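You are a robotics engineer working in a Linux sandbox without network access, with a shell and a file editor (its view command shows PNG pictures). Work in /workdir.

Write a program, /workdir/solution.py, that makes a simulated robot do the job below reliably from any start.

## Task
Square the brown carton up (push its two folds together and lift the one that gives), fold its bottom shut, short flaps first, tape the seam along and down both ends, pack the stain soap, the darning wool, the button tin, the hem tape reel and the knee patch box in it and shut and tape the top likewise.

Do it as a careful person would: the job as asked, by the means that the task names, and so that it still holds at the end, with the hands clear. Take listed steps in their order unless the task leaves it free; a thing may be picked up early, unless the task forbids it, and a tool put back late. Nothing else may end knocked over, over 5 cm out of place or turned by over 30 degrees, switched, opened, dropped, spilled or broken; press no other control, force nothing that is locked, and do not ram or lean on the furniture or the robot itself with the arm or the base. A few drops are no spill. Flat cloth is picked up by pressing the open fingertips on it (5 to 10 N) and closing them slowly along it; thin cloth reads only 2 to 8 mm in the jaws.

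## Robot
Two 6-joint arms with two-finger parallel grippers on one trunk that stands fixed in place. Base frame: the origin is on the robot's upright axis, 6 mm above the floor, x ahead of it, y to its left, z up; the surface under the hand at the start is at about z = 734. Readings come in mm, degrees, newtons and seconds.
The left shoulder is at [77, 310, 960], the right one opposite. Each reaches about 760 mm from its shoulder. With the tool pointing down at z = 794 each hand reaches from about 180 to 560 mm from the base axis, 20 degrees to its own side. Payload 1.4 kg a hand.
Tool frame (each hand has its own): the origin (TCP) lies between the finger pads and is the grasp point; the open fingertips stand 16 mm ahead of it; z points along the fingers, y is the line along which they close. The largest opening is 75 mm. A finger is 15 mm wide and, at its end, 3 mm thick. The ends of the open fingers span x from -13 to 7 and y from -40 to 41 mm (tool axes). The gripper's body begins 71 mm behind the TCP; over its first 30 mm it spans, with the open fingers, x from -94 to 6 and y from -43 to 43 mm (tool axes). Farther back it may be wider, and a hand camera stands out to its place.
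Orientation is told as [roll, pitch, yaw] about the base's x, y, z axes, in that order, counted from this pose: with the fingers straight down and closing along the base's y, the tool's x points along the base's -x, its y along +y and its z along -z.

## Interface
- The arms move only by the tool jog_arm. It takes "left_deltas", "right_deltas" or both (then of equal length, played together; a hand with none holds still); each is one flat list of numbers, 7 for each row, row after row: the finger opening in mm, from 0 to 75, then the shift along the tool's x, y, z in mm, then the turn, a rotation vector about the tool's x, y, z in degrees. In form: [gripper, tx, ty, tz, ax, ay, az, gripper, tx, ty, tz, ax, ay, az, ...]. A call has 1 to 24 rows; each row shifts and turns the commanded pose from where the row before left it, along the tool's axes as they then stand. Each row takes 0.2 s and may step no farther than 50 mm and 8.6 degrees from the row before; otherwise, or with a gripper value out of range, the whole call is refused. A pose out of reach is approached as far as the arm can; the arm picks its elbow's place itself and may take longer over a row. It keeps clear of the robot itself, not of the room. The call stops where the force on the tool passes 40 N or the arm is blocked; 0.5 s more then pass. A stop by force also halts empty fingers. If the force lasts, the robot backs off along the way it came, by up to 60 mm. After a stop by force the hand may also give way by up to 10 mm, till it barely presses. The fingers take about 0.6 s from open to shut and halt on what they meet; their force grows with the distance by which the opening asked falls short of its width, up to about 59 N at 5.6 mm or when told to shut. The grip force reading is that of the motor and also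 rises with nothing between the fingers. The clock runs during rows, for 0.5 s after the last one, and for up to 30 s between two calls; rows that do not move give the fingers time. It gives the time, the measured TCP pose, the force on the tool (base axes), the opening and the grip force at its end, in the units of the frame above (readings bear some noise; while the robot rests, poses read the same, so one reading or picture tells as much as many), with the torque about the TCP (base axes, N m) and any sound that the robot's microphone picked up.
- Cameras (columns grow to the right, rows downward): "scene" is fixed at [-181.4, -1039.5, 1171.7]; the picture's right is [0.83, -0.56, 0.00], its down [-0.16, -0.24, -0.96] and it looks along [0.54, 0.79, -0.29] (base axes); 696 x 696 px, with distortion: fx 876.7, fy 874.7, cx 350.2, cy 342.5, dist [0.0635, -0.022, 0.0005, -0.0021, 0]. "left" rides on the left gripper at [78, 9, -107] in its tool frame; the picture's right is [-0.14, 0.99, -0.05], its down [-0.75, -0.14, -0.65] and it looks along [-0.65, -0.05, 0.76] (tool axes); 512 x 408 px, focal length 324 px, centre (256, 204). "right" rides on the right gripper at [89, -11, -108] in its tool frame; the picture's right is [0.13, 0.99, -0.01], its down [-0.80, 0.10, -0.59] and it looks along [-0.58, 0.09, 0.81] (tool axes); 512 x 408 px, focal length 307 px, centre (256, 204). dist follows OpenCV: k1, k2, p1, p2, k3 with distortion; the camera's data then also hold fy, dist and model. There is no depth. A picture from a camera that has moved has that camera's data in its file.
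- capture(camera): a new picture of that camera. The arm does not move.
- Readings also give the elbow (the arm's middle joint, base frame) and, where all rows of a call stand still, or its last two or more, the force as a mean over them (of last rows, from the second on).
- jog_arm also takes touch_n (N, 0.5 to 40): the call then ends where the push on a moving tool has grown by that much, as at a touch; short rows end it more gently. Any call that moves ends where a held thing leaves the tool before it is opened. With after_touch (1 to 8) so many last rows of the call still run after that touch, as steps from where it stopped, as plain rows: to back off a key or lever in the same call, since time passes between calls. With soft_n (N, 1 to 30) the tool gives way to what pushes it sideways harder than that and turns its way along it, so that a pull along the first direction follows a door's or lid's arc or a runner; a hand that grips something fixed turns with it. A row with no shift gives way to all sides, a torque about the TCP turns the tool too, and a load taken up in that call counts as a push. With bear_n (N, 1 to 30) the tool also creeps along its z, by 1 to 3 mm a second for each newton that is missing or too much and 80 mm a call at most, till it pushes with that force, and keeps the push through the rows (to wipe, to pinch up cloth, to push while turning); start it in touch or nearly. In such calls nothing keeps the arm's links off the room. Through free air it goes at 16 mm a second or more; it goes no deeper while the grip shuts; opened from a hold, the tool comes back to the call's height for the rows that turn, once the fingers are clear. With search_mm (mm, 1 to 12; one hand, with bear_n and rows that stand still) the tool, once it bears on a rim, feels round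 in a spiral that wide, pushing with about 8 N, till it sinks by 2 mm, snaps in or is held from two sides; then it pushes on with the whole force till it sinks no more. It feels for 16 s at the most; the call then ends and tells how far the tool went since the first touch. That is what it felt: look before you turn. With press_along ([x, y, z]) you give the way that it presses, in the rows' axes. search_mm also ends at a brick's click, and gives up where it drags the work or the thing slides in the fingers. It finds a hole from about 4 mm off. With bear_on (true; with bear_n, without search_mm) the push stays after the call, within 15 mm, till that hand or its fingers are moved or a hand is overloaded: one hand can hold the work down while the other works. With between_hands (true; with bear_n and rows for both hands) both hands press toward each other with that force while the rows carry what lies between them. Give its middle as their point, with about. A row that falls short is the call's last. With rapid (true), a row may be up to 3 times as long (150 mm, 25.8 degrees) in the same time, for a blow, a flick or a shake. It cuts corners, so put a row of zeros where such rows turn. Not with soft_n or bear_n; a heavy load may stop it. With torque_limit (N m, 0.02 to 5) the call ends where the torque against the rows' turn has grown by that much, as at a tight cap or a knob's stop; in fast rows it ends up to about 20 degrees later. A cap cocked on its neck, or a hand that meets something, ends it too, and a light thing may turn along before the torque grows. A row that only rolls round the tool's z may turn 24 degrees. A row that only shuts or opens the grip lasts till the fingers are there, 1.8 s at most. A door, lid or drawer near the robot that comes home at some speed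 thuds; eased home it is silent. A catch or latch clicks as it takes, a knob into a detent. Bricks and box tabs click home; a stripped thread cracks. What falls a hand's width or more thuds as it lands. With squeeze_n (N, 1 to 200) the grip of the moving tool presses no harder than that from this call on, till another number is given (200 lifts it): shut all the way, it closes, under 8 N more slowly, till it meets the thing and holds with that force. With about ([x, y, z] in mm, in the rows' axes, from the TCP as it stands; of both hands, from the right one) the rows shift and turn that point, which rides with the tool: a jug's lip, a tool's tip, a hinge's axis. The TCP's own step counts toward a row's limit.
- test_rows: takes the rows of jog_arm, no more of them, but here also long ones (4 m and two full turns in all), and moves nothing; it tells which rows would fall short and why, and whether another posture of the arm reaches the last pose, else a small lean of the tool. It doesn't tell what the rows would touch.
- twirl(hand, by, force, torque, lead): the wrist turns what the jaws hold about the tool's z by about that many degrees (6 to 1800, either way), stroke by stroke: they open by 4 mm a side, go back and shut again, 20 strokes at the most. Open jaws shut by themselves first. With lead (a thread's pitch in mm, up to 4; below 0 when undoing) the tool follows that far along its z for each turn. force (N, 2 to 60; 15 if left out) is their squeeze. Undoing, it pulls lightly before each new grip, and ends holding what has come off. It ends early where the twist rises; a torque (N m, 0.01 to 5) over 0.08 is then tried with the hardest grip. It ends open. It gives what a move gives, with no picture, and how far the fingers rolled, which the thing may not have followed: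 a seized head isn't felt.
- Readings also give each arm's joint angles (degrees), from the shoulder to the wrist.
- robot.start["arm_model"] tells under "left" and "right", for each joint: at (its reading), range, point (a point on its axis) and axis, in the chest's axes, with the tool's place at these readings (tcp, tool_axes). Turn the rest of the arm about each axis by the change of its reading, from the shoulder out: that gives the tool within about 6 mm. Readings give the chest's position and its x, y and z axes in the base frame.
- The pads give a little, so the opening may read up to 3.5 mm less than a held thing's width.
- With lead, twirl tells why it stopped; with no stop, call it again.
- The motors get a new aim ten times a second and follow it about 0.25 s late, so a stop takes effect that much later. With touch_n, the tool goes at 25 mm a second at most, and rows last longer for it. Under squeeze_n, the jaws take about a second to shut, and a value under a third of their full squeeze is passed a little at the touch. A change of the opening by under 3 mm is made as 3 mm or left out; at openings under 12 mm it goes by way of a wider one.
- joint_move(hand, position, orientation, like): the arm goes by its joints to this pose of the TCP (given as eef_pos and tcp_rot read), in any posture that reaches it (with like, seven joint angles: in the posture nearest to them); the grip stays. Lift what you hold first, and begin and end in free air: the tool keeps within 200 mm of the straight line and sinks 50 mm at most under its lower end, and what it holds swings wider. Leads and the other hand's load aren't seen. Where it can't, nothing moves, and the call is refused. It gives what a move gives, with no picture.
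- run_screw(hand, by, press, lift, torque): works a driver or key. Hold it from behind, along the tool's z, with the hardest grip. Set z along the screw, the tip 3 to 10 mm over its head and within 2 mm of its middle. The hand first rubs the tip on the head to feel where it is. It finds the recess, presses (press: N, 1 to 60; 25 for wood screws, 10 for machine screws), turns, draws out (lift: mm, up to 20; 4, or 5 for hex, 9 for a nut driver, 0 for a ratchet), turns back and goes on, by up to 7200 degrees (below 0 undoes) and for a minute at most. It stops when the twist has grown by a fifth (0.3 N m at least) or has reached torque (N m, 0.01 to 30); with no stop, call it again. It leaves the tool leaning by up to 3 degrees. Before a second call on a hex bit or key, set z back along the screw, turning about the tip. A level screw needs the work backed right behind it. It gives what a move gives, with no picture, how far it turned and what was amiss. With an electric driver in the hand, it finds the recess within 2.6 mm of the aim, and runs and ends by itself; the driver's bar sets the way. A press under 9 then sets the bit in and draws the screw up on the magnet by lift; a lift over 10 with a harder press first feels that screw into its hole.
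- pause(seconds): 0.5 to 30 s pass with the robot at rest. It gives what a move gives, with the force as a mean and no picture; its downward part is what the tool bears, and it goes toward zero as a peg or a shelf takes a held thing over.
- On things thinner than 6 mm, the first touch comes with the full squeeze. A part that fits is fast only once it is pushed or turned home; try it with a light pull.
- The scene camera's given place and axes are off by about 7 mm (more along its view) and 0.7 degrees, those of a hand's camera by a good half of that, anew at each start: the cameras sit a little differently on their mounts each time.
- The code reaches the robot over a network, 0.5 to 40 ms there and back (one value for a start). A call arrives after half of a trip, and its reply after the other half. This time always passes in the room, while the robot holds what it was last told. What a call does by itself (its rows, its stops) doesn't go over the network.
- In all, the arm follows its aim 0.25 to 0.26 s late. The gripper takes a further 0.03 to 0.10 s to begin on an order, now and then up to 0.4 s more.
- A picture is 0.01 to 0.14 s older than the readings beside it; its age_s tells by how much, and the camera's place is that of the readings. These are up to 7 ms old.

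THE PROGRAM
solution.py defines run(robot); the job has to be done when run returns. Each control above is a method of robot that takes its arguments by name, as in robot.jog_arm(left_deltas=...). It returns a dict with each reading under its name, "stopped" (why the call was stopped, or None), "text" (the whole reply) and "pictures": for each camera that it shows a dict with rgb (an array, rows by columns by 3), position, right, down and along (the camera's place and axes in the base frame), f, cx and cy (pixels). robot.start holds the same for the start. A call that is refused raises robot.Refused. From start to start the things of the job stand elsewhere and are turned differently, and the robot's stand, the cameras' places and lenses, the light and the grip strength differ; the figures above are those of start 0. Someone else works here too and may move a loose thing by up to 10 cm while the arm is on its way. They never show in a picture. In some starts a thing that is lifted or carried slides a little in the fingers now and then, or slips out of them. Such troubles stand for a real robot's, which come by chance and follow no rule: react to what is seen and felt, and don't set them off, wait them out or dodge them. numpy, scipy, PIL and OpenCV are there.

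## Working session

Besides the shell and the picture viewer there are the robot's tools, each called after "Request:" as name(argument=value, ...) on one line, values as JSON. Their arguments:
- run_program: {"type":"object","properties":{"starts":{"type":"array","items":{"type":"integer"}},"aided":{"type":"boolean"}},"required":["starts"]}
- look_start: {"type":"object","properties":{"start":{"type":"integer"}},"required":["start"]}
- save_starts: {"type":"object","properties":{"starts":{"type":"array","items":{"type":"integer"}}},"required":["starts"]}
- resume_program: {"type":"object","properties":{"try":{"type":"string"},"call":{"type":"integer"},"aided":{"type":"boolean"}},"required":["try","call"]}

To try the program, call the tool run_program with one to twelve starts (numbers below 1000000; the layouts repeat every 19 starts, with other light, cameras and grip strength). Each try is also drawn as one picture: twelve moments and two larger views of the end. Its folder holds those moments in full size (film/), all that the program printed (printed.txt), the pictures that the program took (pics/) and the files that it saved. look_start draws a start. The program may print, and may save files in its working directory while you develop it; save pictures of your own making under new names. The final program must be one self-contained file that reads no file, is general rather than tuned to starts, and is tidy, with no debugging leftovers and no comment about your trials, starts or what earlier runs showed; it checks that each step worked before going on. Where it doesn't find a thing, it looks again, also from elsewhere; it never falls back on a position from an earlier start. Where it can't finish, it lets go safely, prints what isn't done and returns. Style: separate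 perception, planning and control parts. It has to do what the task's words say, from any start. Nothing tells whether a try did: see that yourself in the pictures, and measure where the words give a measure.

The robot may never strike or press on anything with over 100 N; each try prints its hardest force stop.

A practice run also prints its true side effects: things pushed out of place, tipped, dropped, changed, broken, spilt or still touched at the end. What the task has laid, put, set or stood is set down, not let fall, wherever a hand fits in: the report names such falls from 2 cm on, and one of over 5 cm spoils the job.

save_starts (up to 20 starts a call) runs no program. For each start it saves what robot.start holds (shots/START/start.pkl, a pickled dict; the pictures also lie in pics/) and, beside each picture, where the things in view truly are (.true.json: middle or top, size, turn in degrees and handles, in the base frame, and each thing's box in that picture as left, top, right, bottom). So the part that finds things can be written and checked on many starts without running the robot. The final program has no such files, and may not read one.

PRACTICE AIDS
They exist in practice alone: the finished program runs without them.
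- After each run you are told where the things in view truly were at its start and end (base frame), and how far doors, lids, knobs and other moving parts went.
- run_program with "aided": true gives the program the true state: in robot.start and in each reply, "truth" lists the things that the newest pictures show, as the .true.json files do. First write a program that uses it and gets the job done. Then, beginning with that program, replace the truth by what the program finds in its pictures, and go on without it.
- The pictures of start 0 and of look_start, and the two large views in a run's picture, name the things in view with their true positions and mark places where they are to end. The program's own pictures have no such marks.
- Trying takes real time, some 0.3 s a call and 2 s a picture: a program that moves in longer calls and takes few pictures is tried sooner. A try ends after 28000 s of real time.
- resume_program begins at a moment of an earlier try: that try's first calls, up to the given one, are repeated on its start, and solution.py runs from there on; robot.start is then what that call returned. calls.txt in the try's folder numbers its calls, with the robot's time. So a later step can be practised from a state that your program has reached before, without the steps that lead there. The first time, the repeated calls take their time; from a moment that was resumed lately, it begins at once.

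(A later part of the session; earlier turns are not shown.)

View /workdir/view/a.png

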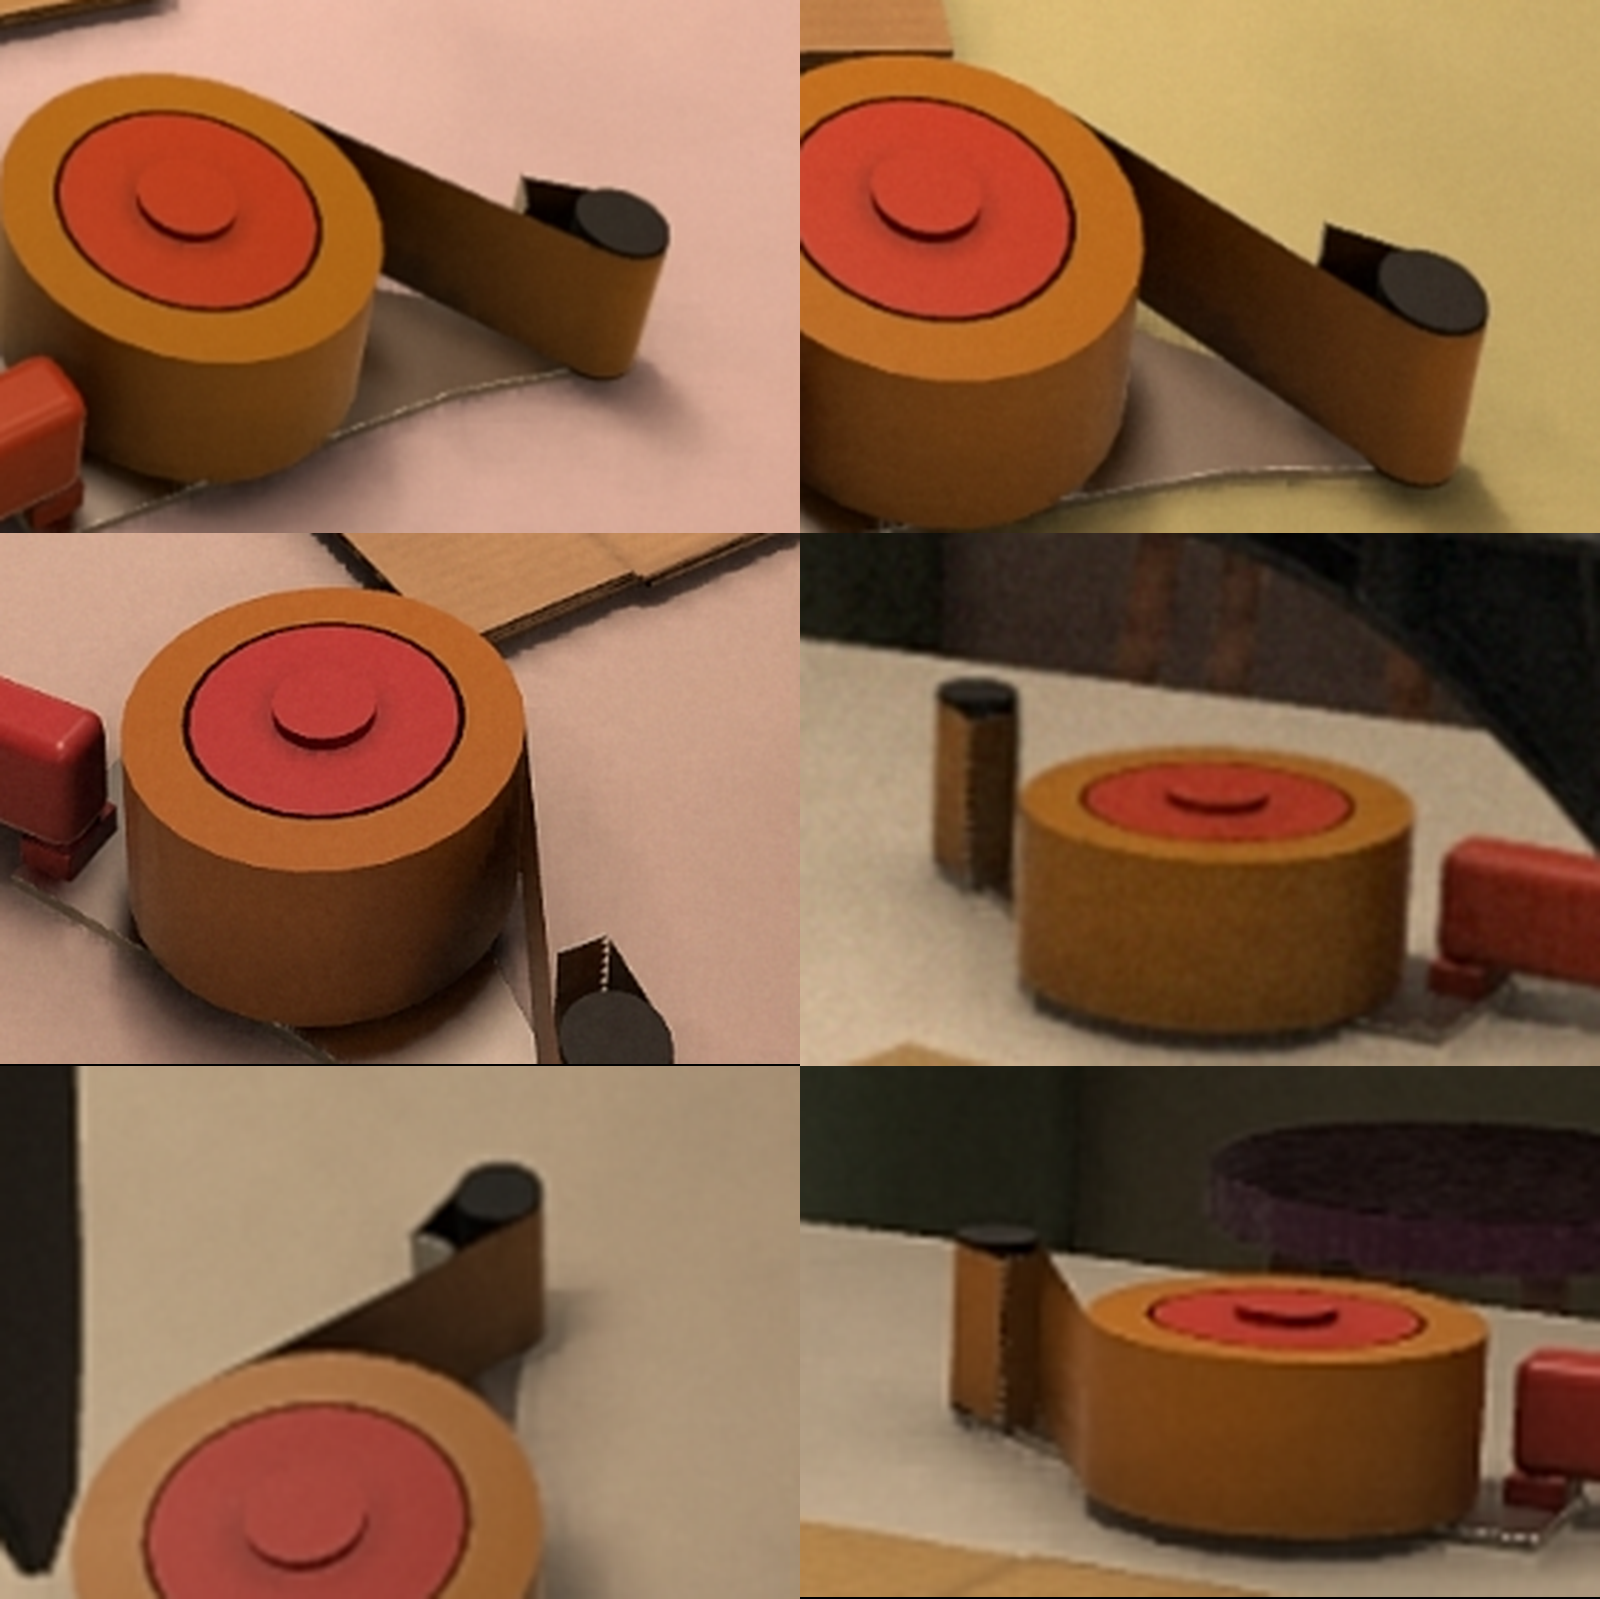

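```bash
cd /workdir; python3 -m pip list 2>/dev/null | head -40; python3 --version; which gcc g++ cc; python3 - <<'E'
import pickle,numpy as np
from scipy.spatial.transform import Rotation as Rot
np.set_printoptions(precision=2,suppress=True,linewidth=150)
for s in [0,5]:
  d=pickle.load(open(f'shots/{s}/start.pkl','rb'))
  for h in ['left','right']:
    m=d['arm_model'][h]
    q=np.array([0,0,0,90,0,90,0.])
    P=np.array(m['point']+[m['tcp']]);A=np.array(m['axis']+m['tool_axes'])
    for j in range(7):
        if j==2: continue
        R=Rot.from_rotvec(A[j]/np.linalg.norm(A[j])*(q[j]-m['at'][j]),degrees=True).as_matrix()
        P[j+1:]=(P[j+1:]-P[j])@R.T+P[j]; A[j+1:]=A[j+1:]@R.T
    print(s,h,d['chest position']); print(np.c_[P,A[:8]]); print(A[7:])
for s in range(19):
  d=pickle.load(open(f'shots/{s}/start.pkl','rb'))
  o=[]
  for h in ['left','right']:
    R=Rot.from_euler('xyz',d[h+'_tcp_rot'],degrees=True).as_matrix()@np.diag([-1,1,-1])
    p=d['pictures'][h]
    o+=[np.round(R.T@(p['position']-d[h+'_eef_pos'])),R.T@p['along'],p['f'],'dist' in p]
  print(s,*o)
E
```

```text
Python 3.13.15
0 left [-0.0, -0.1, 960.0]
[[ 60.   300.   -40.9    0.     0.    -1.  ]
 [ 79.97 299.94   0.     0.     1.     0.  ]
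 [ 79.97 299.94   0.     0.     0.     0.  ]
 [ 80.03 300.   264.03   0.     1.     0.  ]
 [324.96 299.93 324.05   0.     1.     0.  ]
 [398.96 299.97 363.62  -0.     0.     1.  ]
 [434.29 299.96 324.03  -1.     0.    -0.  ]
 [565.28 300.03 280.06   0.     0.    -1.  ]]
[[ 0.  0. -1.]
 [ 0.  1.  0.]
 [ 1. -0.  0.]]
0 right [-0.0, -0.1, 960.0]
[[  60.   -300.    -40.9     0.      0.      1.  ]
 [  79.99 -300.      0.      0.      1.      0.  ]
 [  79.99 -300.      0.      0.      0.      0.  ]
 [  80.   -299.99  263.96    0.      1.      0.  ]
 [ 325.05 -299.97  324.03    0.      1.      0.  ]
 [ 399.05 -300.04  363.46   -0.      0.     -1.  ]
 [ 434.36 -300.04  324.02    1.     -0.     -0.  ]
 [ 565.35 -300.05  279.96   -0.     -0.     -1.  ]]
[[-0. -0. -1.]
 [ 0.  1. -0.]
 [ 1. -0. -0.]]
5 left [-0.0, -0.1, 959.8]
[[ 60.   300.   -40.9    0.     0.    -1.  ]
 [ 80.02 299.96   0.     0.     1.     0.  ]
 [ 80.02 299.96   0.     0.     0.     0.  ]
 [ 79.96 299.99 263.99   0.     1.     0.  ]
 [325.04 299.97 323.99   0.     1.     0.  ]
 [399.04 299.96 363.46   0.    -0.     1.  ]
 [434.35 300.01 323.92  -1.     0.     0.  ]
 [565.3  300.03 279.9   -0.     0.    -1.  ]]
[[-0.  0. -1.]
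 [ 0.  1.  0.]
 [ 1. -0. -0.]]
5 right [-0.0, -0.1, 959.8]
[[  60.   -300.    -40.9     0.      0.      1.  ]
 [  80.   -300.02    0.      0.      1.      0.  ]
 [  80.   -300.02    0.      0.      0.      0.  ]
 [  79.98 -299.98  264.01    0.      1.      0.  ]
 [ 324.99 -300.01  323.95    0.      1.      0.  ]
 [ 398.94 -300.04  363.49   -0.     -0.     -1.  ]
 [ 434.31 -299.97  323.95    1.     -0.     -0.  ]
 [ 565.26 -300.05  279.96   -0.      0.     -1.  ]]
[[-0.  0. -1.]
 [ 0.  1.  0.]
 [ 1. -0. -0.]]
0 [  78.    9. -108.] [-0.64 -0.05  0.76] 324.0 False [  89.  -10. -108.] [-0.58  0.08  0.81] 306.7 False
1 [  85.   11. -108.] [-0.62 -0.09  0.78] 334.3 False [  80.  -10. -109.] [-0.61  0.01  0.79] 321.9 False
2 [  79.   14. -107.] [-0.64 -0.08  0.77] 317.2 False [  79.   -4. -104.] [-0.55  0.07  0.83] 311.2 False
3 [  85.    3. -106.] [-0.57 -0.07  0.82] 368.9 False [  79.   -8. -104.] [-0.66  0.    0.75] 317.1 False
4 [  78.   12. -108.] [-0.64 -0.04  0.77] 350.7 False [  77.   -8. -103.] [-0.62  0.    0.79] 349.4 False
5 [  78.   14. -107.] [-0.61 -0.11  0.79] 305.3 False [  79.   -9. -109.] [-0.53  0.12  0.84] 297.9 False
6 [  77.    8. -106.] [-0.54 -0.02  0.84] 359.7 False [  86.   -4. -108.] [-0.65  0.03  0.76] 293.5 False
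7 [  88.    2. -108.] [-0.65 -0.12  0.75] 343.8 False [  79.  -11. -107.] [-0.6   0.07  0.8 ] 336.8 False
8 [  83.    8. -109.] [-0.65 -0.06  0.75] 363.4 False [  86.   -9. -107.] [-0.64  0.03  0.76] 304.2 False
9 [  80.   14. -109.] [-0.54 -0.09  0.84] 356.4 False [  78.   -2. -106.] [-0.67  0.    0.75] 308.9 False
10 [  80.   14. -105.] [-0.67 -0.11  0.73] 291.2 False [  83.  -12. -108.] [-0.59  0.11  0.8 ] 306.5 False
11 [  88.    8. -107.] [-0.64 -0.1   0.76] 302.3 False [  80.   -5. -109.] [-0.64  0.09  0.76] 329.8 False
12 [  84.    5. -104.] [-0.65 -0.03  0.76] 305.6 False [  84.  -10. -106.] [-0.56  0.01  0.83] 312.2 False
13 [  77.    2. -104.] [-0.66  0.01  0.75] 352.7 False [  85.   -1. -107.] [-0.66  0.09  0.75] 291.2 False
14 [  81.    5. -108.] [-0.6  -0.03  0.8 ] 361.1 False [  81.   -3. -104.] [-0.67  0.04  0.74] 324.7 False
15 [  79.   14. -108.] [-0.61 -0.09  0.78] 318.8 False [  79.   -9. -107.] [-0.64 -0.    0.76] 338.6 False
16 [  84.   11. -107.] [-0.67 -0.    0.74] 295.3 False [  84.   -3. -107.] [-0.67  0.01  0.74] 351.7 False
17 [  78.   13. -106.] [-0.55 -0.01  0.84] 328.9 False [  84.  -11. -104.] [-0.64  0.12  0.76] 349.4 False
18 [  84.    6. -107.] [-0.58 -0.03  0.82] 319.2 False [  82.   -1. -108.] [-0.66  0.05  0.75] 312.2 Falsewhich: no gcc in (/usr/local/sbin:/usr/local/bin:/usr/sbin:/usr/bin:/sbin:/bin)
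which: no g++ in (/usr/local/sbin:/usr/local/bin:/usr/sbin:/usr/bin:/sbin:/bin)
which: no cc in (/usr/local/sbin:/usr/local/bin:/usr/sbin:/usr/bin:/sbin:/bin)
```

```bash
cd /workdir; cat > dev/kin.py <<'E'
import numpy as np
from scipy.spatial.transform import Rotation as Rot
R0=np.diag([-1.,1,-1])
def RR(rpy): return Rot.from_euler('xyz',rpy,degrees=True).as_matrix()@R0
def rpy_of(R): return Rot.from_matrix(R@R0).as_euler('xyz',degrees=True)
def rx(a):
    c,s=np.cos(np.radians(a)),np.sin(np.radians(a)); return np.array([[1,0,0],[0,c,-s],[0,s,c]])
def ry(a):
    c,s=np.cos(np.radians(a)),np.sin(np.radians(a)); return np.array([[c,0,s],[0,1,0],[-s,0,c]])
def rz(a):
    c,s=np.cos(np.radians(a)),np.sin(np.radians(a)); return np.array([[c,-s,0],[s,c,0],[0,0,1]])
def rv2m(v): return Rot.from_rotvec(v,degrees=True).as_matrix()
def m2rv(R): return Rot.from_matrix(R).as_rotvec(degrees=True)
def unit(v): v=np.asarray(v,float); return v/np.linalg.norm(v)
def V(*a): return np.array(a,float)
TZ=np.array([[0,0,1.],[0,1,0],[-1,0,0]])
BASE={'left':V(60,300,960),'right':V(60,-300,960)}
def canon(h,q):
    s=1 if h=='right' else -1
    return V(s*q[0],q[1],q[3]-90,q[4],-s*(q[5]-90),s*q[6])
LO=V(-140,-88,-88,-88,-88,-118);HI=V(140,118,85,88,88,118)
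def fk(h,a,full=False):
    p=BASE[h].copy();R=rz(a[0]);P=[p];A=[R[:,2]]
    p=p+R@V(20,0,0);P.append(p);A.append(R[:,1]);R=R@ry(a[1])
    p=p+R@V(0,0,264);P.append(p);A.append(R[:,1]);R=R@ry(a[2])
    p=p+R@V(245,0,60);P.append(p);A.append(R[:,1]);R=R@ry(a[3])
    p=p+R@V(74,0,0);P.append(p);A.append(R[:,2]);R=R@rz(a[4])
    P.append(p);A.append(R[:,0]);R=R@rx(a[5])
    p=p+R@V(166.3,0,-44)
    if full: return p,R@TZ,np.array(P),np.array(A)
    return p,R@TZ
def jac(h,a,pt=None):
    p,R,P,A=fk(h,a,True)
    if pt is not None: p=pt
    return np.r_[np.cross(A,p-P).T,A.T]
L2=264.;L3=np.hypot(245,60);B3=np.degrees(np.arctan2(60,245))
def ik(h,p,R):
    """returns joint angles and the reach margin (mm)"""
    W=p-R@V(44,0,166.3)-BASE[h]
    a1=np.degrees(np.arctan2(W[1],W[0]))
    M=rz(-a1)@R@TZ.T
    z=M[:,0]
    a5=np.degrees(np.arcsin(np.clip(z[1],-1,1)))
    pit=np.degrees(np.arctan2(-z[2],z[0]))
    N=rz(-a5)@ry(-pit)@M
    a6=np.degrees(np.arctan2(N[2,1],N[1,1]))
    r=np.hypot(W[0],W[1])-20-74*np.cos(np.radians(pit));zz=W[2]+74*np.sin(np.radians(pit))
    d=np.hypot(r,zz);m=L2+L3-d;d=min(d,L2+L3-1e-6)
    al=np.degrees(np.arccos(np.clip((L2*L2+d*d-L3*L3)/(2*L2*d),-1,1)))
    ga=np.degrees(np.arccos(np.clip((L2*L2+L3*L3-d*d)/(2*L2*L3),-1,1)))
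    a2=90-np.degrees(np.arctan2(zz,r))-al
    a3=90+B3-ga
    return V(a1,a2,a3,pit-a2-a3,a5,a6),m
def margin(h,p,R):
    a,m=ik(h,p,R)
    return min(m/2,(a-LO).min(),(HI-a).min())
def tool(z,x):
    """tool axes with z along z and x as near x as can be"""
    z=unit(z);x=unit(np.asarray(x,float)-z*np.dot(x,z));return np.c_[x,np.cross(z,x),z]
E
cat > dev/bot.py <<'E'
import numpy as np, pickle, time
from kin import *
np.set_printoptions(precision=1,suppress=True,linewidth=200)
HANDS=('left','right')
class Bot:
    def __init__(s,robot,cmd=None):
        s.robot=robot; s.r=dict(robot.start); s.log=[]; s.f=open('log.txt','w'); s.n=0
        if 'left_eef_pos' not in s.r: s.call('pause',seconds=0.5)
        s.cmd=cmd or {h:s.pose(h) for h in HANDS}
        s.g={h:min(75.,max(0.,s.r[h+'_opening'])) if s.r[h+'_finger_force']<5 else 0. for h in HANDS}
    def P(s,*a): print(*a,file=s.f,flush=True)
    def pose(s,h): return V(*s.r[h+'_eef_pos']),RR(s.r[h+'_tcp_rot'])
    def q(s,h): return canon(h,s.r[h+'_joint angles'])
    def F(s,h): return V(*s.r[h+'_wrist_force'])
    def call(s,name,**k):
        r=getattr(s.robot,name)(**k); s.n+=1
        s.r.update(r)
        e={a:b for a,b in r.items() if a!='pictures'}
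        e['pictures']={c:{a:b for a,b in p.items() if a!='rgb'} for c,p in r['pictures'].items()}
        s.log.append((name,k,e))
        known=('time','left_','right_','chest','left joints allow','right joints allow','taken')
        ex=[l for l in r['text'].split('\n') if not l.startswith(known) or 'mean' in l.split(':')[0]]
        if ex or r['stopped']: s.P('  #',s.n,r['stopped'],ex)
        return r
    def save(s): pickle.dump(dict(log=s.log,cmd=s.cmd,g=s.g),open('log.pkl','wb'))
    def cap(s,c): return s.call('capture',camera=c)['pictures'][c]
    def T(s): return {t['name'].replace('brown carton ',''):t for t in s.r.get('truth',[])}
    def play(s,paths,**kw):
        """paths: hand -> list of (p,R,g)"""
        n=max(len(v) for v in paths.values())
        for i in range(0,n,24):
            a={}
            for h,v in paths.items():
                p,R=s.cmd[h];rows=[]
                for k in range(i,min(n,i+24)):
                    p1,R1,g=v[min(k,len(v)-1)]
                    if g is not None: s.g[h]=g
                    rows+=[s.g[h],*(R.T@(p1-p)),*m2rv(R.T@R1)];p,R=p1,R1
                s.cmd[h]=(p,R);a[h+'_deltas']=[float(x) for x in rows]
            r=s.call('jog_arm',**a,**kw)
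            s.log[-1][2]['cmd']=dict(s.cmd)
            if r['stopped']: break
        return r
    def go(s,step=35,rot=7,n=1,kw={},hold=0,**tg):
        T={}
        for h,t in tg.items():
            t=list(t)+[None]*(3-len(t))
            p0,Ra=s.cmd[h];p=p0 if t[0] is None else np.asarray(t[0],float);R=Ra if t[1] is None else t[1]
            rv=m2rv(Ra.T@R);T[h]=(p0,Ra,p,rv,t[2])
            n=int(max(n,np.ceil(np.linalg.norm(p-p0)/step),np.ceil(np.linalg.norm(rv)/rot)))
        paths={h:[(p0+(p-p0)*min(k,n)/n,Ra@rv2m(rv*min(k,n)/n),g) for k in range(1,n+1+hold)] for h,(p0,Ra,p,rv,g) in T.items()}
        for h,v in paths.items():
            m=min(margin(h,p,R) for p,R,g in v)
            if m<1: s.P('  !! margin',h,round(m,1),ik(h,*v[-1][:2]))
        return s.play(paths,**kw)
    def show(s,tag,*hs):
        for h in hs or HANDS:
            p,R=s.pose(h);pc,Rc=s.cmd[h]
            s.P(s.n,tag,h[0],'p',p,'dp',p-pc,'dq',s.q(h)-ik(h,pc,Rc)[0],'F',s.F(h),'op',s.r[h+'_opening'])
E
cat > dev/e1.py <<'E'
from bot import *
def run(robot):
    b=Bot(robot)
    for h in HANDS:
        b.P(fk(h,b.q(h))[0]-b.pose(h)[0], ik(h,*b.pose(h))[0]-b.q(h))
    h='right'
    for p,r in [([400,-250,900],[0,0,0]),([330,-250,900],[0,0,0]),([330,-350,900],[0,0,0]),([450,-250,900],[0,-30,0]),([400,-250,900],[30,0,0]),([400,-250,900],[0,0,60]),([380,-450,850],[0,0,0])]:
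        b.go(right=(p,RR(r),0)); b.show('go',h)
        b.call('pause',seconds=0.5); b.show('pause',h)
        b.call('pause',seconds=1.5); b.show('pause',h)
        b.go(right=(None,)); b.show('zero',h)
    b.P(b.r['text'])
    b.go(right=([380,-450,770],)); b.show('down',h)
    for z in range(760,715,-5):
        b.go(right=([380,-450,z],),hold=2); b.show('down%d'%z,h)
        if b.r['stopped']: break
        if b.F(h)[2]>22: break
    b.cap('scene')
    for y in range(-445,-400,5):
        b.go(right=([380,y,z],),hold=2); b.show('side%d'%y,h)
    for x in range(385,425,5):
        b.go(right=([x,y,z],),hold=2); b.show('fwd%d'%x,h)
    b.go(right=([380,-450,800],),hold=2); b.show('up',h)
    b.go(right=([380,-450,720],),step=5,kw=dict(touch_n=3)); b.show('touch',h)
    b.go(right=([380,-450,770],),hold=2); b.show('up50',h)
    b.save()
E
cat > solution.py <<'E'
import sys; sys.path.insert(0,'/workdir/dev')
from e1 import run
E
```

```text
(no output)
```

Request:
run_program(starts=[0], aided=true)

```text
start 0: the program ran to its end; ended at 74 s after 59 calls; force stops 0; side effects: none; picture: runs/003_start0/film.png
truly, at the start (base frame, mm): stain soap middle [551.0, 109.0, 754.0], turned -174.0 degrees; brown carton inside top [454.0, -152.0, 813.0], turned -72.0 degrees; darning wool middle [459.0, 69.0, 760.0], turned 110.0 degrees; button tin middle [356.0, 53.0, 754.0], turned -112.0 degrees; hem tape reel middle [458.0, 171.0, 754.0], turned 121.0 degrees; knee patch box middle [358.0, 139.0, 751.0], turned -122.0 degrees; brown carton left bottom flap middle [405.0, -131.0, 743.0], turned to 0.0 degrees (shut 90.0, open 0.0); brown carton front bottom flap middle [412.0, -166.0, 736.0], turned to 0.0 degrees (shut 90.0, open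 0.0); brown carton back bottom flap middle [458.0, -308.0, 745.0], turned to 0.0 degrees (shut 90.0, open 0.0); brown carton left wall middle [486.0, -105.0, 743.0], turned to 2.0 degrees (shut 90.0, open 0.0); brown carton right bottom flap middle [472.0, -341.0, 739.0], turned to -0.0 degrees (shut 90.0, open 0.0); brown carton back wall middle [542.0, -281.0, 745.0], turned to 178.0 degrees (shut 90.0, open 0.0); brown carton right wall middle [553.0, -315.0, 739.0], turned to 2.0 degrees (shut 90.0, open 0.0); brown carton left top flap middle [567.0, -79.0, 743.0], turned to 0.0 degrees (shut 90.0, open 0.0); brown carton front top flap middle [581.0, -111.0, 736.0], turned to 0.0 degrees (shut 90.0, open 0.0); brown carton back top flap middle [627.0, -254.0, 745.0], turned to 0.0 degrees (shut 90.0, open 0.0)
truly, at the end (base frame, mm): stain soap middle [551.0, 109.0, 754.0], turned -174.0 degrees; brown carton inside top [454.0, -152.0, 813.0], turned -72.0 degrees; darning wool middle [459.0, 69.0, 760.0], turned 110.0 degrees; button tin middle [356.0, 53.0, 754.0], turned -112.0 degrees; hem tape reel middle [458.0, 171.0, 754.0], turned 121.0 degrees; knee patch box middle [358.0, 139.0, 751.0], turned -122.0 degrees; brown carton right bottom flap middle [472.0, -341.0, 739.0], turned to -0.0 degrees (shut 90.0, open 0.0); red tape gun middle [485.0, -549.0, 763.0], turned -8.0 degrees; brown carton back bottom flap middle [458.0, -308.0, 745.0], turned to 0.0 degrees (shut 90.0, open 0.0); brown carton right wall middle [553.0, -315.0, 739.0], turned to 2.0 degrees (shut 90.0, open 0.0); brown carton back wall middle [542.0, -281.0, 745.0], turned to 178.0 degrees (shut 90.0, open 0.0); brown carton front bottom flap middle [412.0, -166.0, 736.0],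 turned to 0.0 degrees (shut 90.0, open 0.0); brown carton right top flap middle [634.0, -289.0, 739.0], turned to -0.0 degrees (shut 90.0, open 0.0); brown carton back top flap middle [627.0, -254.0, 745.0], turned to 0.0 degrees (shut 90.0, open 0.0); brown carton left bottom flap middle [405.0, -131.0, 743.0], turned to 0.0 degrees (shut 90.0, open 0.0); brown carton left wall middle [486.0, -105.0, 743.0], turned to 2.0 degrees (shut 90.0, open 0.0)
truly, parts that move: brown carton left bottom flap turns from 90 (shut) to 0 (open) degrees: 0 at the start, 0 to 0 on the way, 0 at the end; brown carton front bottom flap turns from 90 (shut) to 0 (open) degrees: 0 at the start, 0 to 0 on the way, 0 at the end; brown carton back bottom flap turns from 90 (shut) to 0 (open) degrees: 0 at the start, 0 to 0 on the way, 0 at the end; brown carton left wall turns from 90 (shut) to 0 (open) degrees: 2 at the start, 2 to 2 on the way, 2 at the end; brown carton right bottom flap turns from 90 (shut) to 0 (open) degrees: -0 at the start, -0 to -0 on the way, -0 at the end; brown carton back wall turns from 90 (shut) to 0 (open) degrees: 178 at the start, 178 to 178 on the way, 178 at the end; brown carton right wall turns from 90 (shut) to 0 (open) degrees: 2 at the start, 2 to 2 on the way, 2 at the end; brown carton left top flap turns from 90 (shut) to 0 (open) degrees: 0 at the start, 0 to 0 on the way, 0 at the end
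```

```bash
cd /workdir; cat $(ls -d runs/* | tail -1)/log.txt
```

```text
[ 0.1 -0.2  0.2] [ 0.1 -0.   0.1 -0.1 -0.   0.1]
[-0.2 -0.1  0.1] [ 0.   0.1 -0.   0.  -0.   0.1]
1 go r p [ 387.  -247.3  901.6] dp [-13.    2.7   1.6] dq [ 0.3 -0.9  1.4  1.6  0.7  1.3] F [-4.7 -0.5 -1.4] op 0.0
  # 2 None ['left_mean force: [0.32, -0.22, -0.19]', 'right_mean force: [-5.04, -0.5, -0.85]']
2 pause r p [ 389.2 -247.5  901.2] dp [-10.8   2.5   1.2] dq [ 0.2 -0.9  1.3  1.1  0.7  0.9] F [-4.7 -0.1 -0.6] op 0.0
  # 3 None ['left_mean force: [0.06, -0.13, 0.03]', 'right_mean force: [-4.87, -0.25, -0.98]']
3 pause r p [ 389.2 -247.5  901.2] dp [-10.8   2.5   1.2] dq [ 0.2 -0.9  1.3  1.1  0.7  0.9] F [-4.4 -0.6 -0.6] op 0.0
  # 4 None ['left_mean force: [-0.41, 0.07, -0.24]', 'right_mean force: [-4.69, -0.24, -1.07]']
4 zero r p [ 389.2 -247.5  901.2] dp [-10.8   2.5   1.2] dq [ 0.2 -0.9  1.3  1.1  0.7  0.9] F [-5.2  0.5 -0.5] op 0.0
5 go r p [ 325.5 -249.5  900. ] dp [-4.5  0.5  0. ] dq [-0.1  1.2 -1.   2.1  0.7 -0.5] F [ 3.4 -0.9  0.6] op 0.0
  # 6 None ['left_mean force: [0.14, 0.0, -0.09]', 'right_mean force: [4.33, -0.11, 1.08]']
6 pause r p [ 328.6 -249.   898.5] dp [-1.4  1.  -1.5] dq [-0.   1.2 -0.8  1.1  0.7 -0.5] F [ 4.7 -0.6  0.5] op 0.0
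  # 7 None ['left_mean force: [0.0, -0.06, -0.12]', 'right_mean force: [4.41, 0.0, 0.81]']
7 pause r p [ 328.6 -249.   898.5] dp [-1.4  1.  -1.5] dq [-0.   1.2 -0.8  1.1  0.7 -0.5] F [ 4.2 -0.5  0.3] op 0.0
  # 8 None ['left_mean force: [-0.13, 0.08, 0.23]', 'right_mean force: [4.43, -0.03, 0.77]']
8 zero r p [ 328.6 -249.   898.5] dp [-1.4  1.  -1.5] dq [-0.   1.2 -0.8  1.1  0.7 -0.5] F [4.5 0.7 0.7] op 0.0
9 go r p [ 325.4 -344.8  896.2] dp [-4.6  5.2 -3.8] dq [0.3 0.8 0.2 0.8 0.5 2.1] F [-0.2  0.1 -0.8] op 0.0
  # 10 None ['left_mean force: [0.24, -0.04, 0.01]', 'right_mean force: [0.14, 0.28, -0.73]']
10 pause r p [ 325.2 -346.4  896.3] dp [-4.8  3.6 -3.7] dq [0.1 0.8 0.2 0.8 0.5 0.9] F [ 0.8  0.2 -0.9] op 0.0
  # 11 None ['left_mean force: [-0.13, -0.05, -0.25]', 'right_mean force: [0.56, 0.21, -0.87]']
11 pause r p [ 325.2 -346.4  896.3] dp [-4.8  3.6 -3.7] dq [0.1 0.8 0.2 0.8 0.5 0.9] F [ 0.5  0.7 -0.7] op 0.0
  # 12 None ['left_mean force: [-0.09, 0.06, -0.5]', 'right_mean force: [0.2, 0.3, -1.0]']
12 zero r p [ 325.2 -346.4  896.3] dp [-4.8  3.6 -3.7] dq [0.1 0.8 0.2 0.8 0.5 0.9] F [ 1.   0.3 -0.9] op 0.0
13 go r p [ 443.3 -249.   896.5] dp [-6.7  1.  -3.5] dq [-0.1  1.  -1.2  3.1  1.3 -1.4] F [ 2.8  0.1 -0.4] op 0.0
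  # 14 None ['left_mean force: [0.04, -0.32, 0.16]', 'right_mean force: [3.44, 0.24, 0.82]']
14 pause r p [ 448.4 -249.   898.3] dp [-1.6  1.  -1.7] dq [-0.1  0.9 -1.2  1.8  0.8 -0.7] F [4.7 0.5 0.6] op 0.0
  # 15 None ['left_mean force: [-0.19, 0.0, -0.14]', 'right_mean force: [4.2, 0.17, 0.84]']
15 pause r p [ 448.4 -249.   898.3] dp [-1.6  1.  -1.7] dq [-0.1  0.9 -1.2  1.8  0.8 -0.7] F [3.5 1.4 0.7] op 0.0
  # 16 None ['left_mean force: [0.26, -0.2, 0.09]', 'right_mean force: [4.32, 0.11, 0.63]']
16 zero r p [ 448.4 -249.   898.3] dp [-1.6  1.  -1.7] dq [-0.1  0.9 -1.2  1.8  0.8 -0.7] F [4.7 0.4 0.2] op 0.0
17 go r p [ 402.2 -251.5  898.1] dp [ 2.2 -1.5 -1.9] dq [ 0.3 -1.1  1.3 -2.2 -1.6  1.5] F [-5.9  2.3 -1.1] op 0.0
  # 18 None ['left_mean force: [0.07, -0.24, -0.01]', 'right_mean force: [-5.74, 1.96, -1.01]']
18 pause r p [ 399.2 -249.3  900.6] dp [-0.8  0.7  0.6] dq [ 0.3 -1.1  1.1 -1.1 -0.8  0.9] F [-5.9  1.3 -1.3] op 0.0
  # 19 None ['left_mean force: [-0.18, 0.08, -0.05]', 'right_mean force: [-5.7, 1.69, -0.81]']
19 pause r p [ 399.2 -249.3  900.6] dp [-0.8  0.7  0.6] dq [ 0.3 -1.1  1.1 -1.1 -0.8  0.9] F [-6.   1.4 -0.4] op 0.0
  # 20 None ['left_mean force: [0.16, -0.23, -0.29]', 'right_mean force: [-5.77, 1.88, -0.88]']
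20 zero r p [ 399.2 -249.3  900.6] dp [-0.8  0.7  0.6] dq [ 0.3 -1.1  1.1 -1.1 -0.8  0.9] F [-5.9  1.9 -0.6] op 0.0
21 go r p [ 395.3 -247.5  894. ] dp [-4.7  2.5 -6. ] dq [-0.3  1.8 -1.   1.5  1.5  1.6] F [6.1 0.7 0.4] op 0.0
  # 22 None ['left_mean force: [-0.09, -0.17, 0.08]', 'right_mean force: [6.02, 0.68, 0.45]']
22 pause r p [ 397.9 -249.7  894. ] dp [-2.1  0.3 -6. ] dq [-0.3  1.8 -1.   1.1  0.7  0.7] F [6.2 1.6 0.8] op 0.0
  # 23 None ['left_mean force: [-0.04, 0.11, -0.07]', 'right_mean force: [5.76, 0.99, 0.59]']
23 pause r p [ 397.9 -249.7  894. ] dp [-2.1  0.3 -6. ] dq [-0.3  1.8 -1.   1.1  0.7  0.7] F [5.6 1.1 0.1] op 0.0
  # 24 None ['left_mean force: [0.23, -0.16, 0.1]', 'right_mean force: [5.36, 0.88, 0.59]']
24 zero r p [ 397.9 -249.7  894. ] dp [-2.1  0.3 -6. ] dq [-0.3  1.8 -1.   1.1  0.7  0.7] F [5.2 0.4 1.4] op 0.0
25 go r p [ 372.2 -446.3  853.4] dp [-7.8  3.7  3.4] dq [ 0.1 -1.2  1.2  1.   0.4 -1.6] F [-5.3  1.  -0.2] op 0.0
  # 26 None ['left_mean force: [0.04, 0.06, -0.04]', 'right_mean force: [-4.81, 1.58, -0.09]']
26 pause r p [ 372.1 -446.3  853.4] dp [-7.9  3.7  3.4] dq [-0.  -1.2  1.2  1.   0.4 -1.1] F [-3.8  0.7  0. ] op 0.0
  # 27 None ['left_mean force: [0.07, 0.0, 0.09]', 'right_mean force: [-4.35, 1.77, 0.27]']
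27 pause r p [ 372.1 -446.3  853.4] dp [-7.9  3.7  3.4] dq [-0.  -1.2  1.2  1.   0.4 -1.1] F [-4.3  2.5  0.2] op 0.0
  # 28 None ['left_mean force: [0.0, 0.14, -0.04]', 'right_mean force: [-4.62, 1.79, 0.12]']
28 zero r p [ 372.1 -446.3  853.4] dp [-7.9  3.7  3.4] dq [-0.  -1.2  1.2  1.   0.4 -1.1] F [-4.5  1.6  1. ] op 0.0
time: 37.6
left_eef_pos: [269.3, 447.0, 985.6]
left_tcp_rot: [0.4, 1.7, 0.6]
left_wrist_force: [0.7, -0.1, 0.1]
left_mean force: [0.0, 0.14, -0.04]
left_moment: [0.02, -0.03, 0.01]
left_opening: 75.1
left_finger_force: 0.0
left_joint angles: [-29.5, 5.7, 0.0, 97.6, 78.0, 91.2, -28.9]
left_elbow: [100.1, 323.0, 1223.0]
right_eef_pos: [372.1, -446.3, 853.4]
right_tcp_rot: [0.7, 0.8, 1.1]
right_wrist_force: [-4.5, 1.6, 1.0]
right_mean force: [-4.62, 1.79, 0.12]
right_moment: [0.04, 0.09, 0.08]
right_opening: 0.0
right_finger_force: 43.0
right_joint angles: [-22.4, 30.7, 0.0, 94.9, 55.4, 89.6, -23.5]
right_elbow: [203.0, -359.0, 1187.0]
right joints allow a turn about the tool's z of: [140.0, -90.0]
chest position: [-0.0, -0.1, 960.0]
chest axes: [[1.0, 0.0, 0.0], [0.0, 1.0, 0.0], [0.0, 0.0, 1.0]]
29 down r p [ 379.  -449.2  778.8] dp [-1.   0.8  8.8] dq [-0.  -1.  -0.6  2.1  0.4 -1. ] F [0.8 0.1 1.4] op 0.0
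  # 30 None ['left_mean force: [-0.31, 0.03, -0.05]', 'right_mean force: [0.56, -0.37, 2.01]']
30 down760 r p [ 385.4 -451.6  769.7] dp [ 5.4 -1.6  9.7] dq [-0.  -1.1 -0.9  1.1  0.3 -0.8] F [0.2 0.2 2.4] op 0.0
  # 31 None ['left_mean force: [-0.04, 0.04, 0.08]', 'right_mean force: [0.2, 0.0, 2.08]']
31 down755 r p [ 385.4 -451.6  765.4] dp [ 5.4 -1.6 10.4] dq [-0.  -1.3 -0.8  1.1  0.3 -0.8] F [ 0.4 -1.   1.2] op 0.0
  # 32 None ['left_mean force: [0.1, -0.07, -0.41]', 'right_mean force: [0.62, -0.4, 2.16]']
32 down750 r p [ 384.3 -451.3  760.7] dp [ 4.3 -1.3 10.7] dq [-0.  -1.5 -0.5  1.1  0.3 -0.8] F [-0.3 -0.2  2. ] op 0.0
  # 33 None ['left_mean force: [0.09, -0.14, 0.14]', 'right_mean force: [-0.31, -0.27, 1.92]']
33 down745 r p [ 384.6 -451.   754.7] dp [ 4.6 -1.   9.7] dq [ 0.1 -1.3 -0.7  1.1  0.3 -0.8] F [0.6 0.3 2.4] op 0.0
  # 34 None ['left_mean force: [0.24, -0.14, -0.13]', 'right_mean force: [0.04, -0.18, 2.64]']
34 down740 r p [ 384.9 -451.   750.2] dp [ 4.9 -1.  10.2] dq [ 0.1 -1.3 -0.8  1.3  0.3 -0.7] F [ 1.  -0.1  2.9] op 0.0
  # 35 None ['left_mean force: [-0.09, 0.01, 0.32]', 'right_mean force: [-0.7, 0.21, 5.37]']
35 down735 r p [ 384.7 -451.3  749.9] dp [ 4.7 -1.3 14.9] dq [-0.  -1.9 -0.8  2.   0.3 -0.7] F [0.2 0.4 5. ] op 0.0
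  # 36 None ['left_mean force: [0.09, 0.16, -0.11]', 'right_mean force: [-1.24, 0.49, 8.74]']
36 down730 r p [ 384.7 -451.4  749.5] dp [ 4.7 -1.4 19.5] dq [-0.  -2.6 -0.9  2.7  0.3 -0.7] F [-1.6  0.8  8.1] op 0.0
  # 37 None ['left_mean force: [-0.52, -0.03, -0.15]', 'right_mean force: [-1.93, 0.65, 11.41]']
37 down725 r p [ 384.8 -451.1  749.2] dp [ 4.8 -1.1 24.2] dq [ 0.1 -3.3 -0.9  3.5  0.3 -0.7] F [-2.7  1.1 12.3] op 0.0
  # 38 None ['left_mean force: [-0.12, 0.14, -0.04]', 'right_mean force: [-2.11, 1.31, 14.33]']
38 down720 r p [ 384.5 -451.4  748.9] dp [ 4.5 -1.4 28.9] dq [-0.  -4.1 -0.9  4.3  0.3 -0.7] F [-3.6  0.8 15.3] op 0.0
  # 40 None ['left_mean force: [0.24, 0.06, -0.38]', 'right_mean force: [-1.95, 0.09, 14.64]']
40 side-445 r p [ 385.1 -450.3  748.8] dp [ 5.1 -5.3 28.8] dq [-0.4 -3.8 -1.5  4.5 -0.  -0.9] F [-1.8  0.8 15. ] op 0.0
  # 41 None ['left_mean force: [-0.31, 0.12, -0.02]', 'right_mean force: [0.26, -1.11, 13.58]']
41 side-440 r p [ 385.6 -449.7  749.3] dp [ 5.6 -9.7 29.3] dq [-0.6 -3.5 -2.   4.7 -0.9 -1.1] F [ 0.5 -2.1 13.3] op 0.0
  # 42 None ['left_mean force: [0.22, 0.36, -0.34]', 'right_mean force: [0.82, -2.73, 14.37]']
42 side-435 r p [ 386.  -448.7  749.4] dp [  6.  -13.7  29.4] dq [-0.8 -3.2 -2.6  4.9 -1.8 -1.4] F [ 1.  -2.  15.1] op 0.0
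  # 43 None ['left_mean force: [-0.31, 0.15, 0.15]', 'right_mean force: [2.59, -3.42, 16.71]']
43 side-430 r p [ 386.  -448.3  749.2] dp [  6.  -18.3  29.2] dq [-0.8 -3.1 -2.7  4.8 -3.1 -1.4] F [ 2.2 -4.3 16.2] op 0.0
  # 44 None ['left_mean force: [-0.29, -0.39, 0.16]', 'right_mean force: [2.39, -4.6, 16.54]']
44 side-425 r p [ 386.1 -447.8  749.3] dp [  6.1 -22.8  29.3] dq [-1.  -3.  -2.9  4.7 -3.9 -1.7] F [ 2.2 -4.4 15.4] op 0.0
  # 45 None ['left_mean force: [0.13, 0.02, 0.06]', 'right_mean force: [2.28, -5.34, 16.34]']
45 side-420 r p [ 386.6 -447.1  749.5] dp [  6.6 -27.1  29.5] dq [-1.3 -3.  -2.9  4.3 -4.9 -2.1] F [ 2.7 -4.6 16.1] op 0.0
  # 46 None ['left_mean force: [-0.16, 0.11, 0.0]', 'right_mean force: [2.07, -5.73, 15.86]']
46 side-415 r p [ 386.7 -446.4  749.6] dp [  6.7 -31.4  29.6] dq [-1.5 -3.1 -2.8  3.9 -5.9 -2.4] F [ 1.9 -6.  16. ] op 0.0
  # 47 None ['left_mean force: [-0.16, -0.16, -0.17]', 'right_mean force: [2.28, -6.15, 16.01]']
47 side-410 r p [ 386.9 -445.8  749.6] dp [  6.9 -35.8  29.6] dq [-1.8 -3.  -2.7  3.4 -6.8 -2.8] F [ 2.  -6.5 16.1] op 0.0
  # 48 None ['left_mean force: [-0.1, 0.14, -0.05]', 'right_mean force: [2.1, -7.02, 16.1]']
48 side-405 r p [ 386.9 -445.4  749.6] dp [  6.9 -40.4  29.6] dq [-1.9 -3.  -2.7  3.1 -7.9 -3.1] F [ 1.6 -7.7 15.8] op 0.0
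  # 49 None ['left_mean force: [-0.4, 0.3, 0.22]', 'right_mean force: [-3.25, -6.55, 13.79]']
49 fwd385 r p [ 387.  -445.2  749.6] dp [  2.  -40.2  29.6] dq [-2.  -3.7 -1.3  2.4 -8.1 -3.2] F [-4.3 -7.1 13.4] op 0.0
  # 50 None ['left_mean force: [0.02, -0.59, 0.28]', 'right_mean force: [-6.56, -5.66, 14.04]']
50 fwd390 r p [ 387.2 -445.2  749.5] dp [ -2.8 -40.2  29.5] dq [-2.1 -4.1 -0.3  2.2 -8.2 -3.3] F [-6.8 -5.5 14.2] op 0.0
  # 51 None ['left_mean force: [0.21, -0.77, 0.24]', 'right_mean force: [-7.18, -5.57, 14.16]']
51 fwd395 r p [ 387.8 -444.9  749.4] dp [ -7.2 -39.9  29.4] dq [-2.2 -4.  -0.2  2.9 -8.6 -2.7] F [-7.4 -5.6 13.1] op 0.0
  # 52 None ['left_mean force: [-0.15, -0.4, -0.28]', 'right_mean force: [-8.19, -5.58, 13.47]']
52 fwd400 r p [ 388.2 -445.   749.6] dp [-11.8 -40.   29.6] dq [-2.4 -3.9  0.1  3.6 -8.7 -2.8] F [-8.6 -6.7 13.8] op 0.0
  # 53 None ['left_mean force: [0.05, -0.38, 0.02]', 'right_mean force: [-8.85, -5.81, 14.02]']
53 fwd405 r p [ 388.7 -445.2  749.9] dp [-16.3 -40.2  29.9] dq [-2.5 -3.9  0.3  4.2 -8.9 -2.9] F [-7.9 -6.2 14.8] op 0.0
  # 54 None ['left_mean force: [0.35, 0.02, -0.04]', 'right_mean force: [-9.22, -6.1, 14.13]']
54 fwd410 r p [ 389.2 -445.2  750. ] dp [-20.8 -40.2  30. ] dq [-2.6 -3.9  0.4  5.  -9.1 -2.9] F [-9.  -6.6 14.2] op 0.0
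  # 55 None ['left_mean force: [-0.07, -0.01, -0.13]', 'right_mean force: [-9.92, -5.89, 13.75]']
55 fwd415 r p [ 389.6 -444.8  750. ] dp [-25.4 -39.8  30. ] dq [-2.6 -3.8  0.5  5.7 -9.4 -2.9] F [-9.3 -6.1 13.7] op 0.0
  # 56 None ['left_mean force: [-0.03, -0.06, -0.03]', 'right_mean force: [-10.1, -5.91, 13.32]']
56 fwd420 r p [ 390.1 -444.8  750.2] dp [-29.9 -39.8  30.2] dq [-2.6 -3.6  0.7  6.6 -9.7 -2.8] F [-10.5  -7.1  13.6] op 0.0
  # 57 None ['left_mean force: [-0.07, -0.06, 0.19]', 'right_mean force: [4.4, -1.56, -1.31]']
57 up r p [ 383.4 -454.1  794.2] dp [ 3.4 -4.1 -5.8] dq [-0.   1.1 -0.4 -1.3 -0.9  0.6] F [ 3.6 -1.8 -1.7] op 0.0
  # 58 stopped in row 15 (right hand): the force on the tool changed by as much as was asked; the commanded pose now lies on the row's line, as far along as the tool got ["stopped in row 15 (right hand): the force on the tool changed by as much as was asked; the commanded pose now lies on the row's line, as far along as the tool got"]
58 touch r p [ 383.6 -454.2  750.7] dp [ 3.6 -4.2 30.7] dq [-0.  -4.2 -1.   4.6 -1.   0.6] F [ 0.1 -0.5  3.9] op 0.0
  # 59 None ['left_mean force: [0.19, 0.04, -0.03]', 'right_mean force: [-0.6, 0.19, -2.16]']
59 up50 r p [ 378.3 -451.6  789.7] dp [-1.7 -1.6 19.7] dq [-0.  -2.3 -1.2  3.8 -1.   0.6] F [-0.6  0.  -2.4] op 0.0
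```

```bash
cd /workdir
python3 - <<'E'
import re
s=open('/workdir/dev/bot.py').read()
s=s.replace(" or 'mean' in l.split(':')[0]]","]")
s+='''
    def ang(s,tag=''):
        T=s.T()
        g=lambda n: '%4.0f'%T[n]['now'] if n in T else '   ?'
        s.P(s.n,tag,'t%.0f'%s.r['time'],'walls RBL',*[g(n+' wall') for n in('right','back','left')],'| bot LRFB',*[g(n+' bottom flap') for n in('left','right','front','back')],'| top',*[g(n+' top flap') for n in('left','right','front','back')],'|',{k:v for k,v in T.get('brown carton',T.get('inside',{})).items() if k in('centre','top','yaw','tilt')})
def tip(p,R,g=None): return (np.asarray(p,float)-R@V(0,0,16),R,g)
Z=V(0,0,1)
'''
open('/workdir/dev/bot.py','w').write(s)
E
cat > dev/e2.py <<'E'
from bot import *
def run(robot):
    b=Bot(robot); T=b.T()
    c=V(*T['brown carton']['centre']); zt=T['brown carton']['foot_top_z'][0]; c[2]=zt
    u=rz(T['brown carton']['yaw'])[:,0]; v=np.cross(Z,u)
    RL=tool(u-Z,-v); Rr=tool(-u*0.8-Z,-v)
    b.go(left=tip(c-125*u+100*Z,RL,0),right=tip(c+285*u+100*Z,Rr,0)); 
    b.go(left=tip(c-120*u-10*Z,RL),right=tip(c+280*u-6*Z,Rr),step=15,hold=2); b.show('down'); b.ang()
    b.go(right=tip(c+240*u+0*Z,Rr),step=5,hold=2); b.show('push'); b.ang()
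    b.cap('scene');b.cap('right');b.cap('left')
    for a in range(10,91,10):
        b.go(right=tip(c+110*u+(130-a*.2)*(np.cos(np.radians(a))*u+np.sin(np.radians(a))*Z),Rr),step=6); b.show('arc%d'%a,'right'); b.ang()
        if a in(30,90): b.cap('scene'); b.ang()
    b.cap('right');b.cap('left')
    for a in range(80,29,-10):
        b.go(right=tip(c+110*u+(130-a*.2)*(np.cos(np.radians(a))*u+np.sin(np.radians(a))*Z),Rr),step=6); b.show('arc%d'%a,'right'); b.ang()
    b.call('pause',seconds=5); b.cap('scene'); b.ang()
    b.save()
E
cat > dev/use <<'E'
#!/bin/bash
printf "import sys; sys.path.insert(0,'/workdir/dev')\nfrom $1 import ${2:-run} as run\n" > /workdir/solution.py
E
cat > dev/last <<'E'
#!/bin/bash
ls -d /workdir/runs/* | sort -V | tail -${1:-1} | head -1
E
chmod +x dev/use dev/last; dev/use e2
```

```text
(no output)
```

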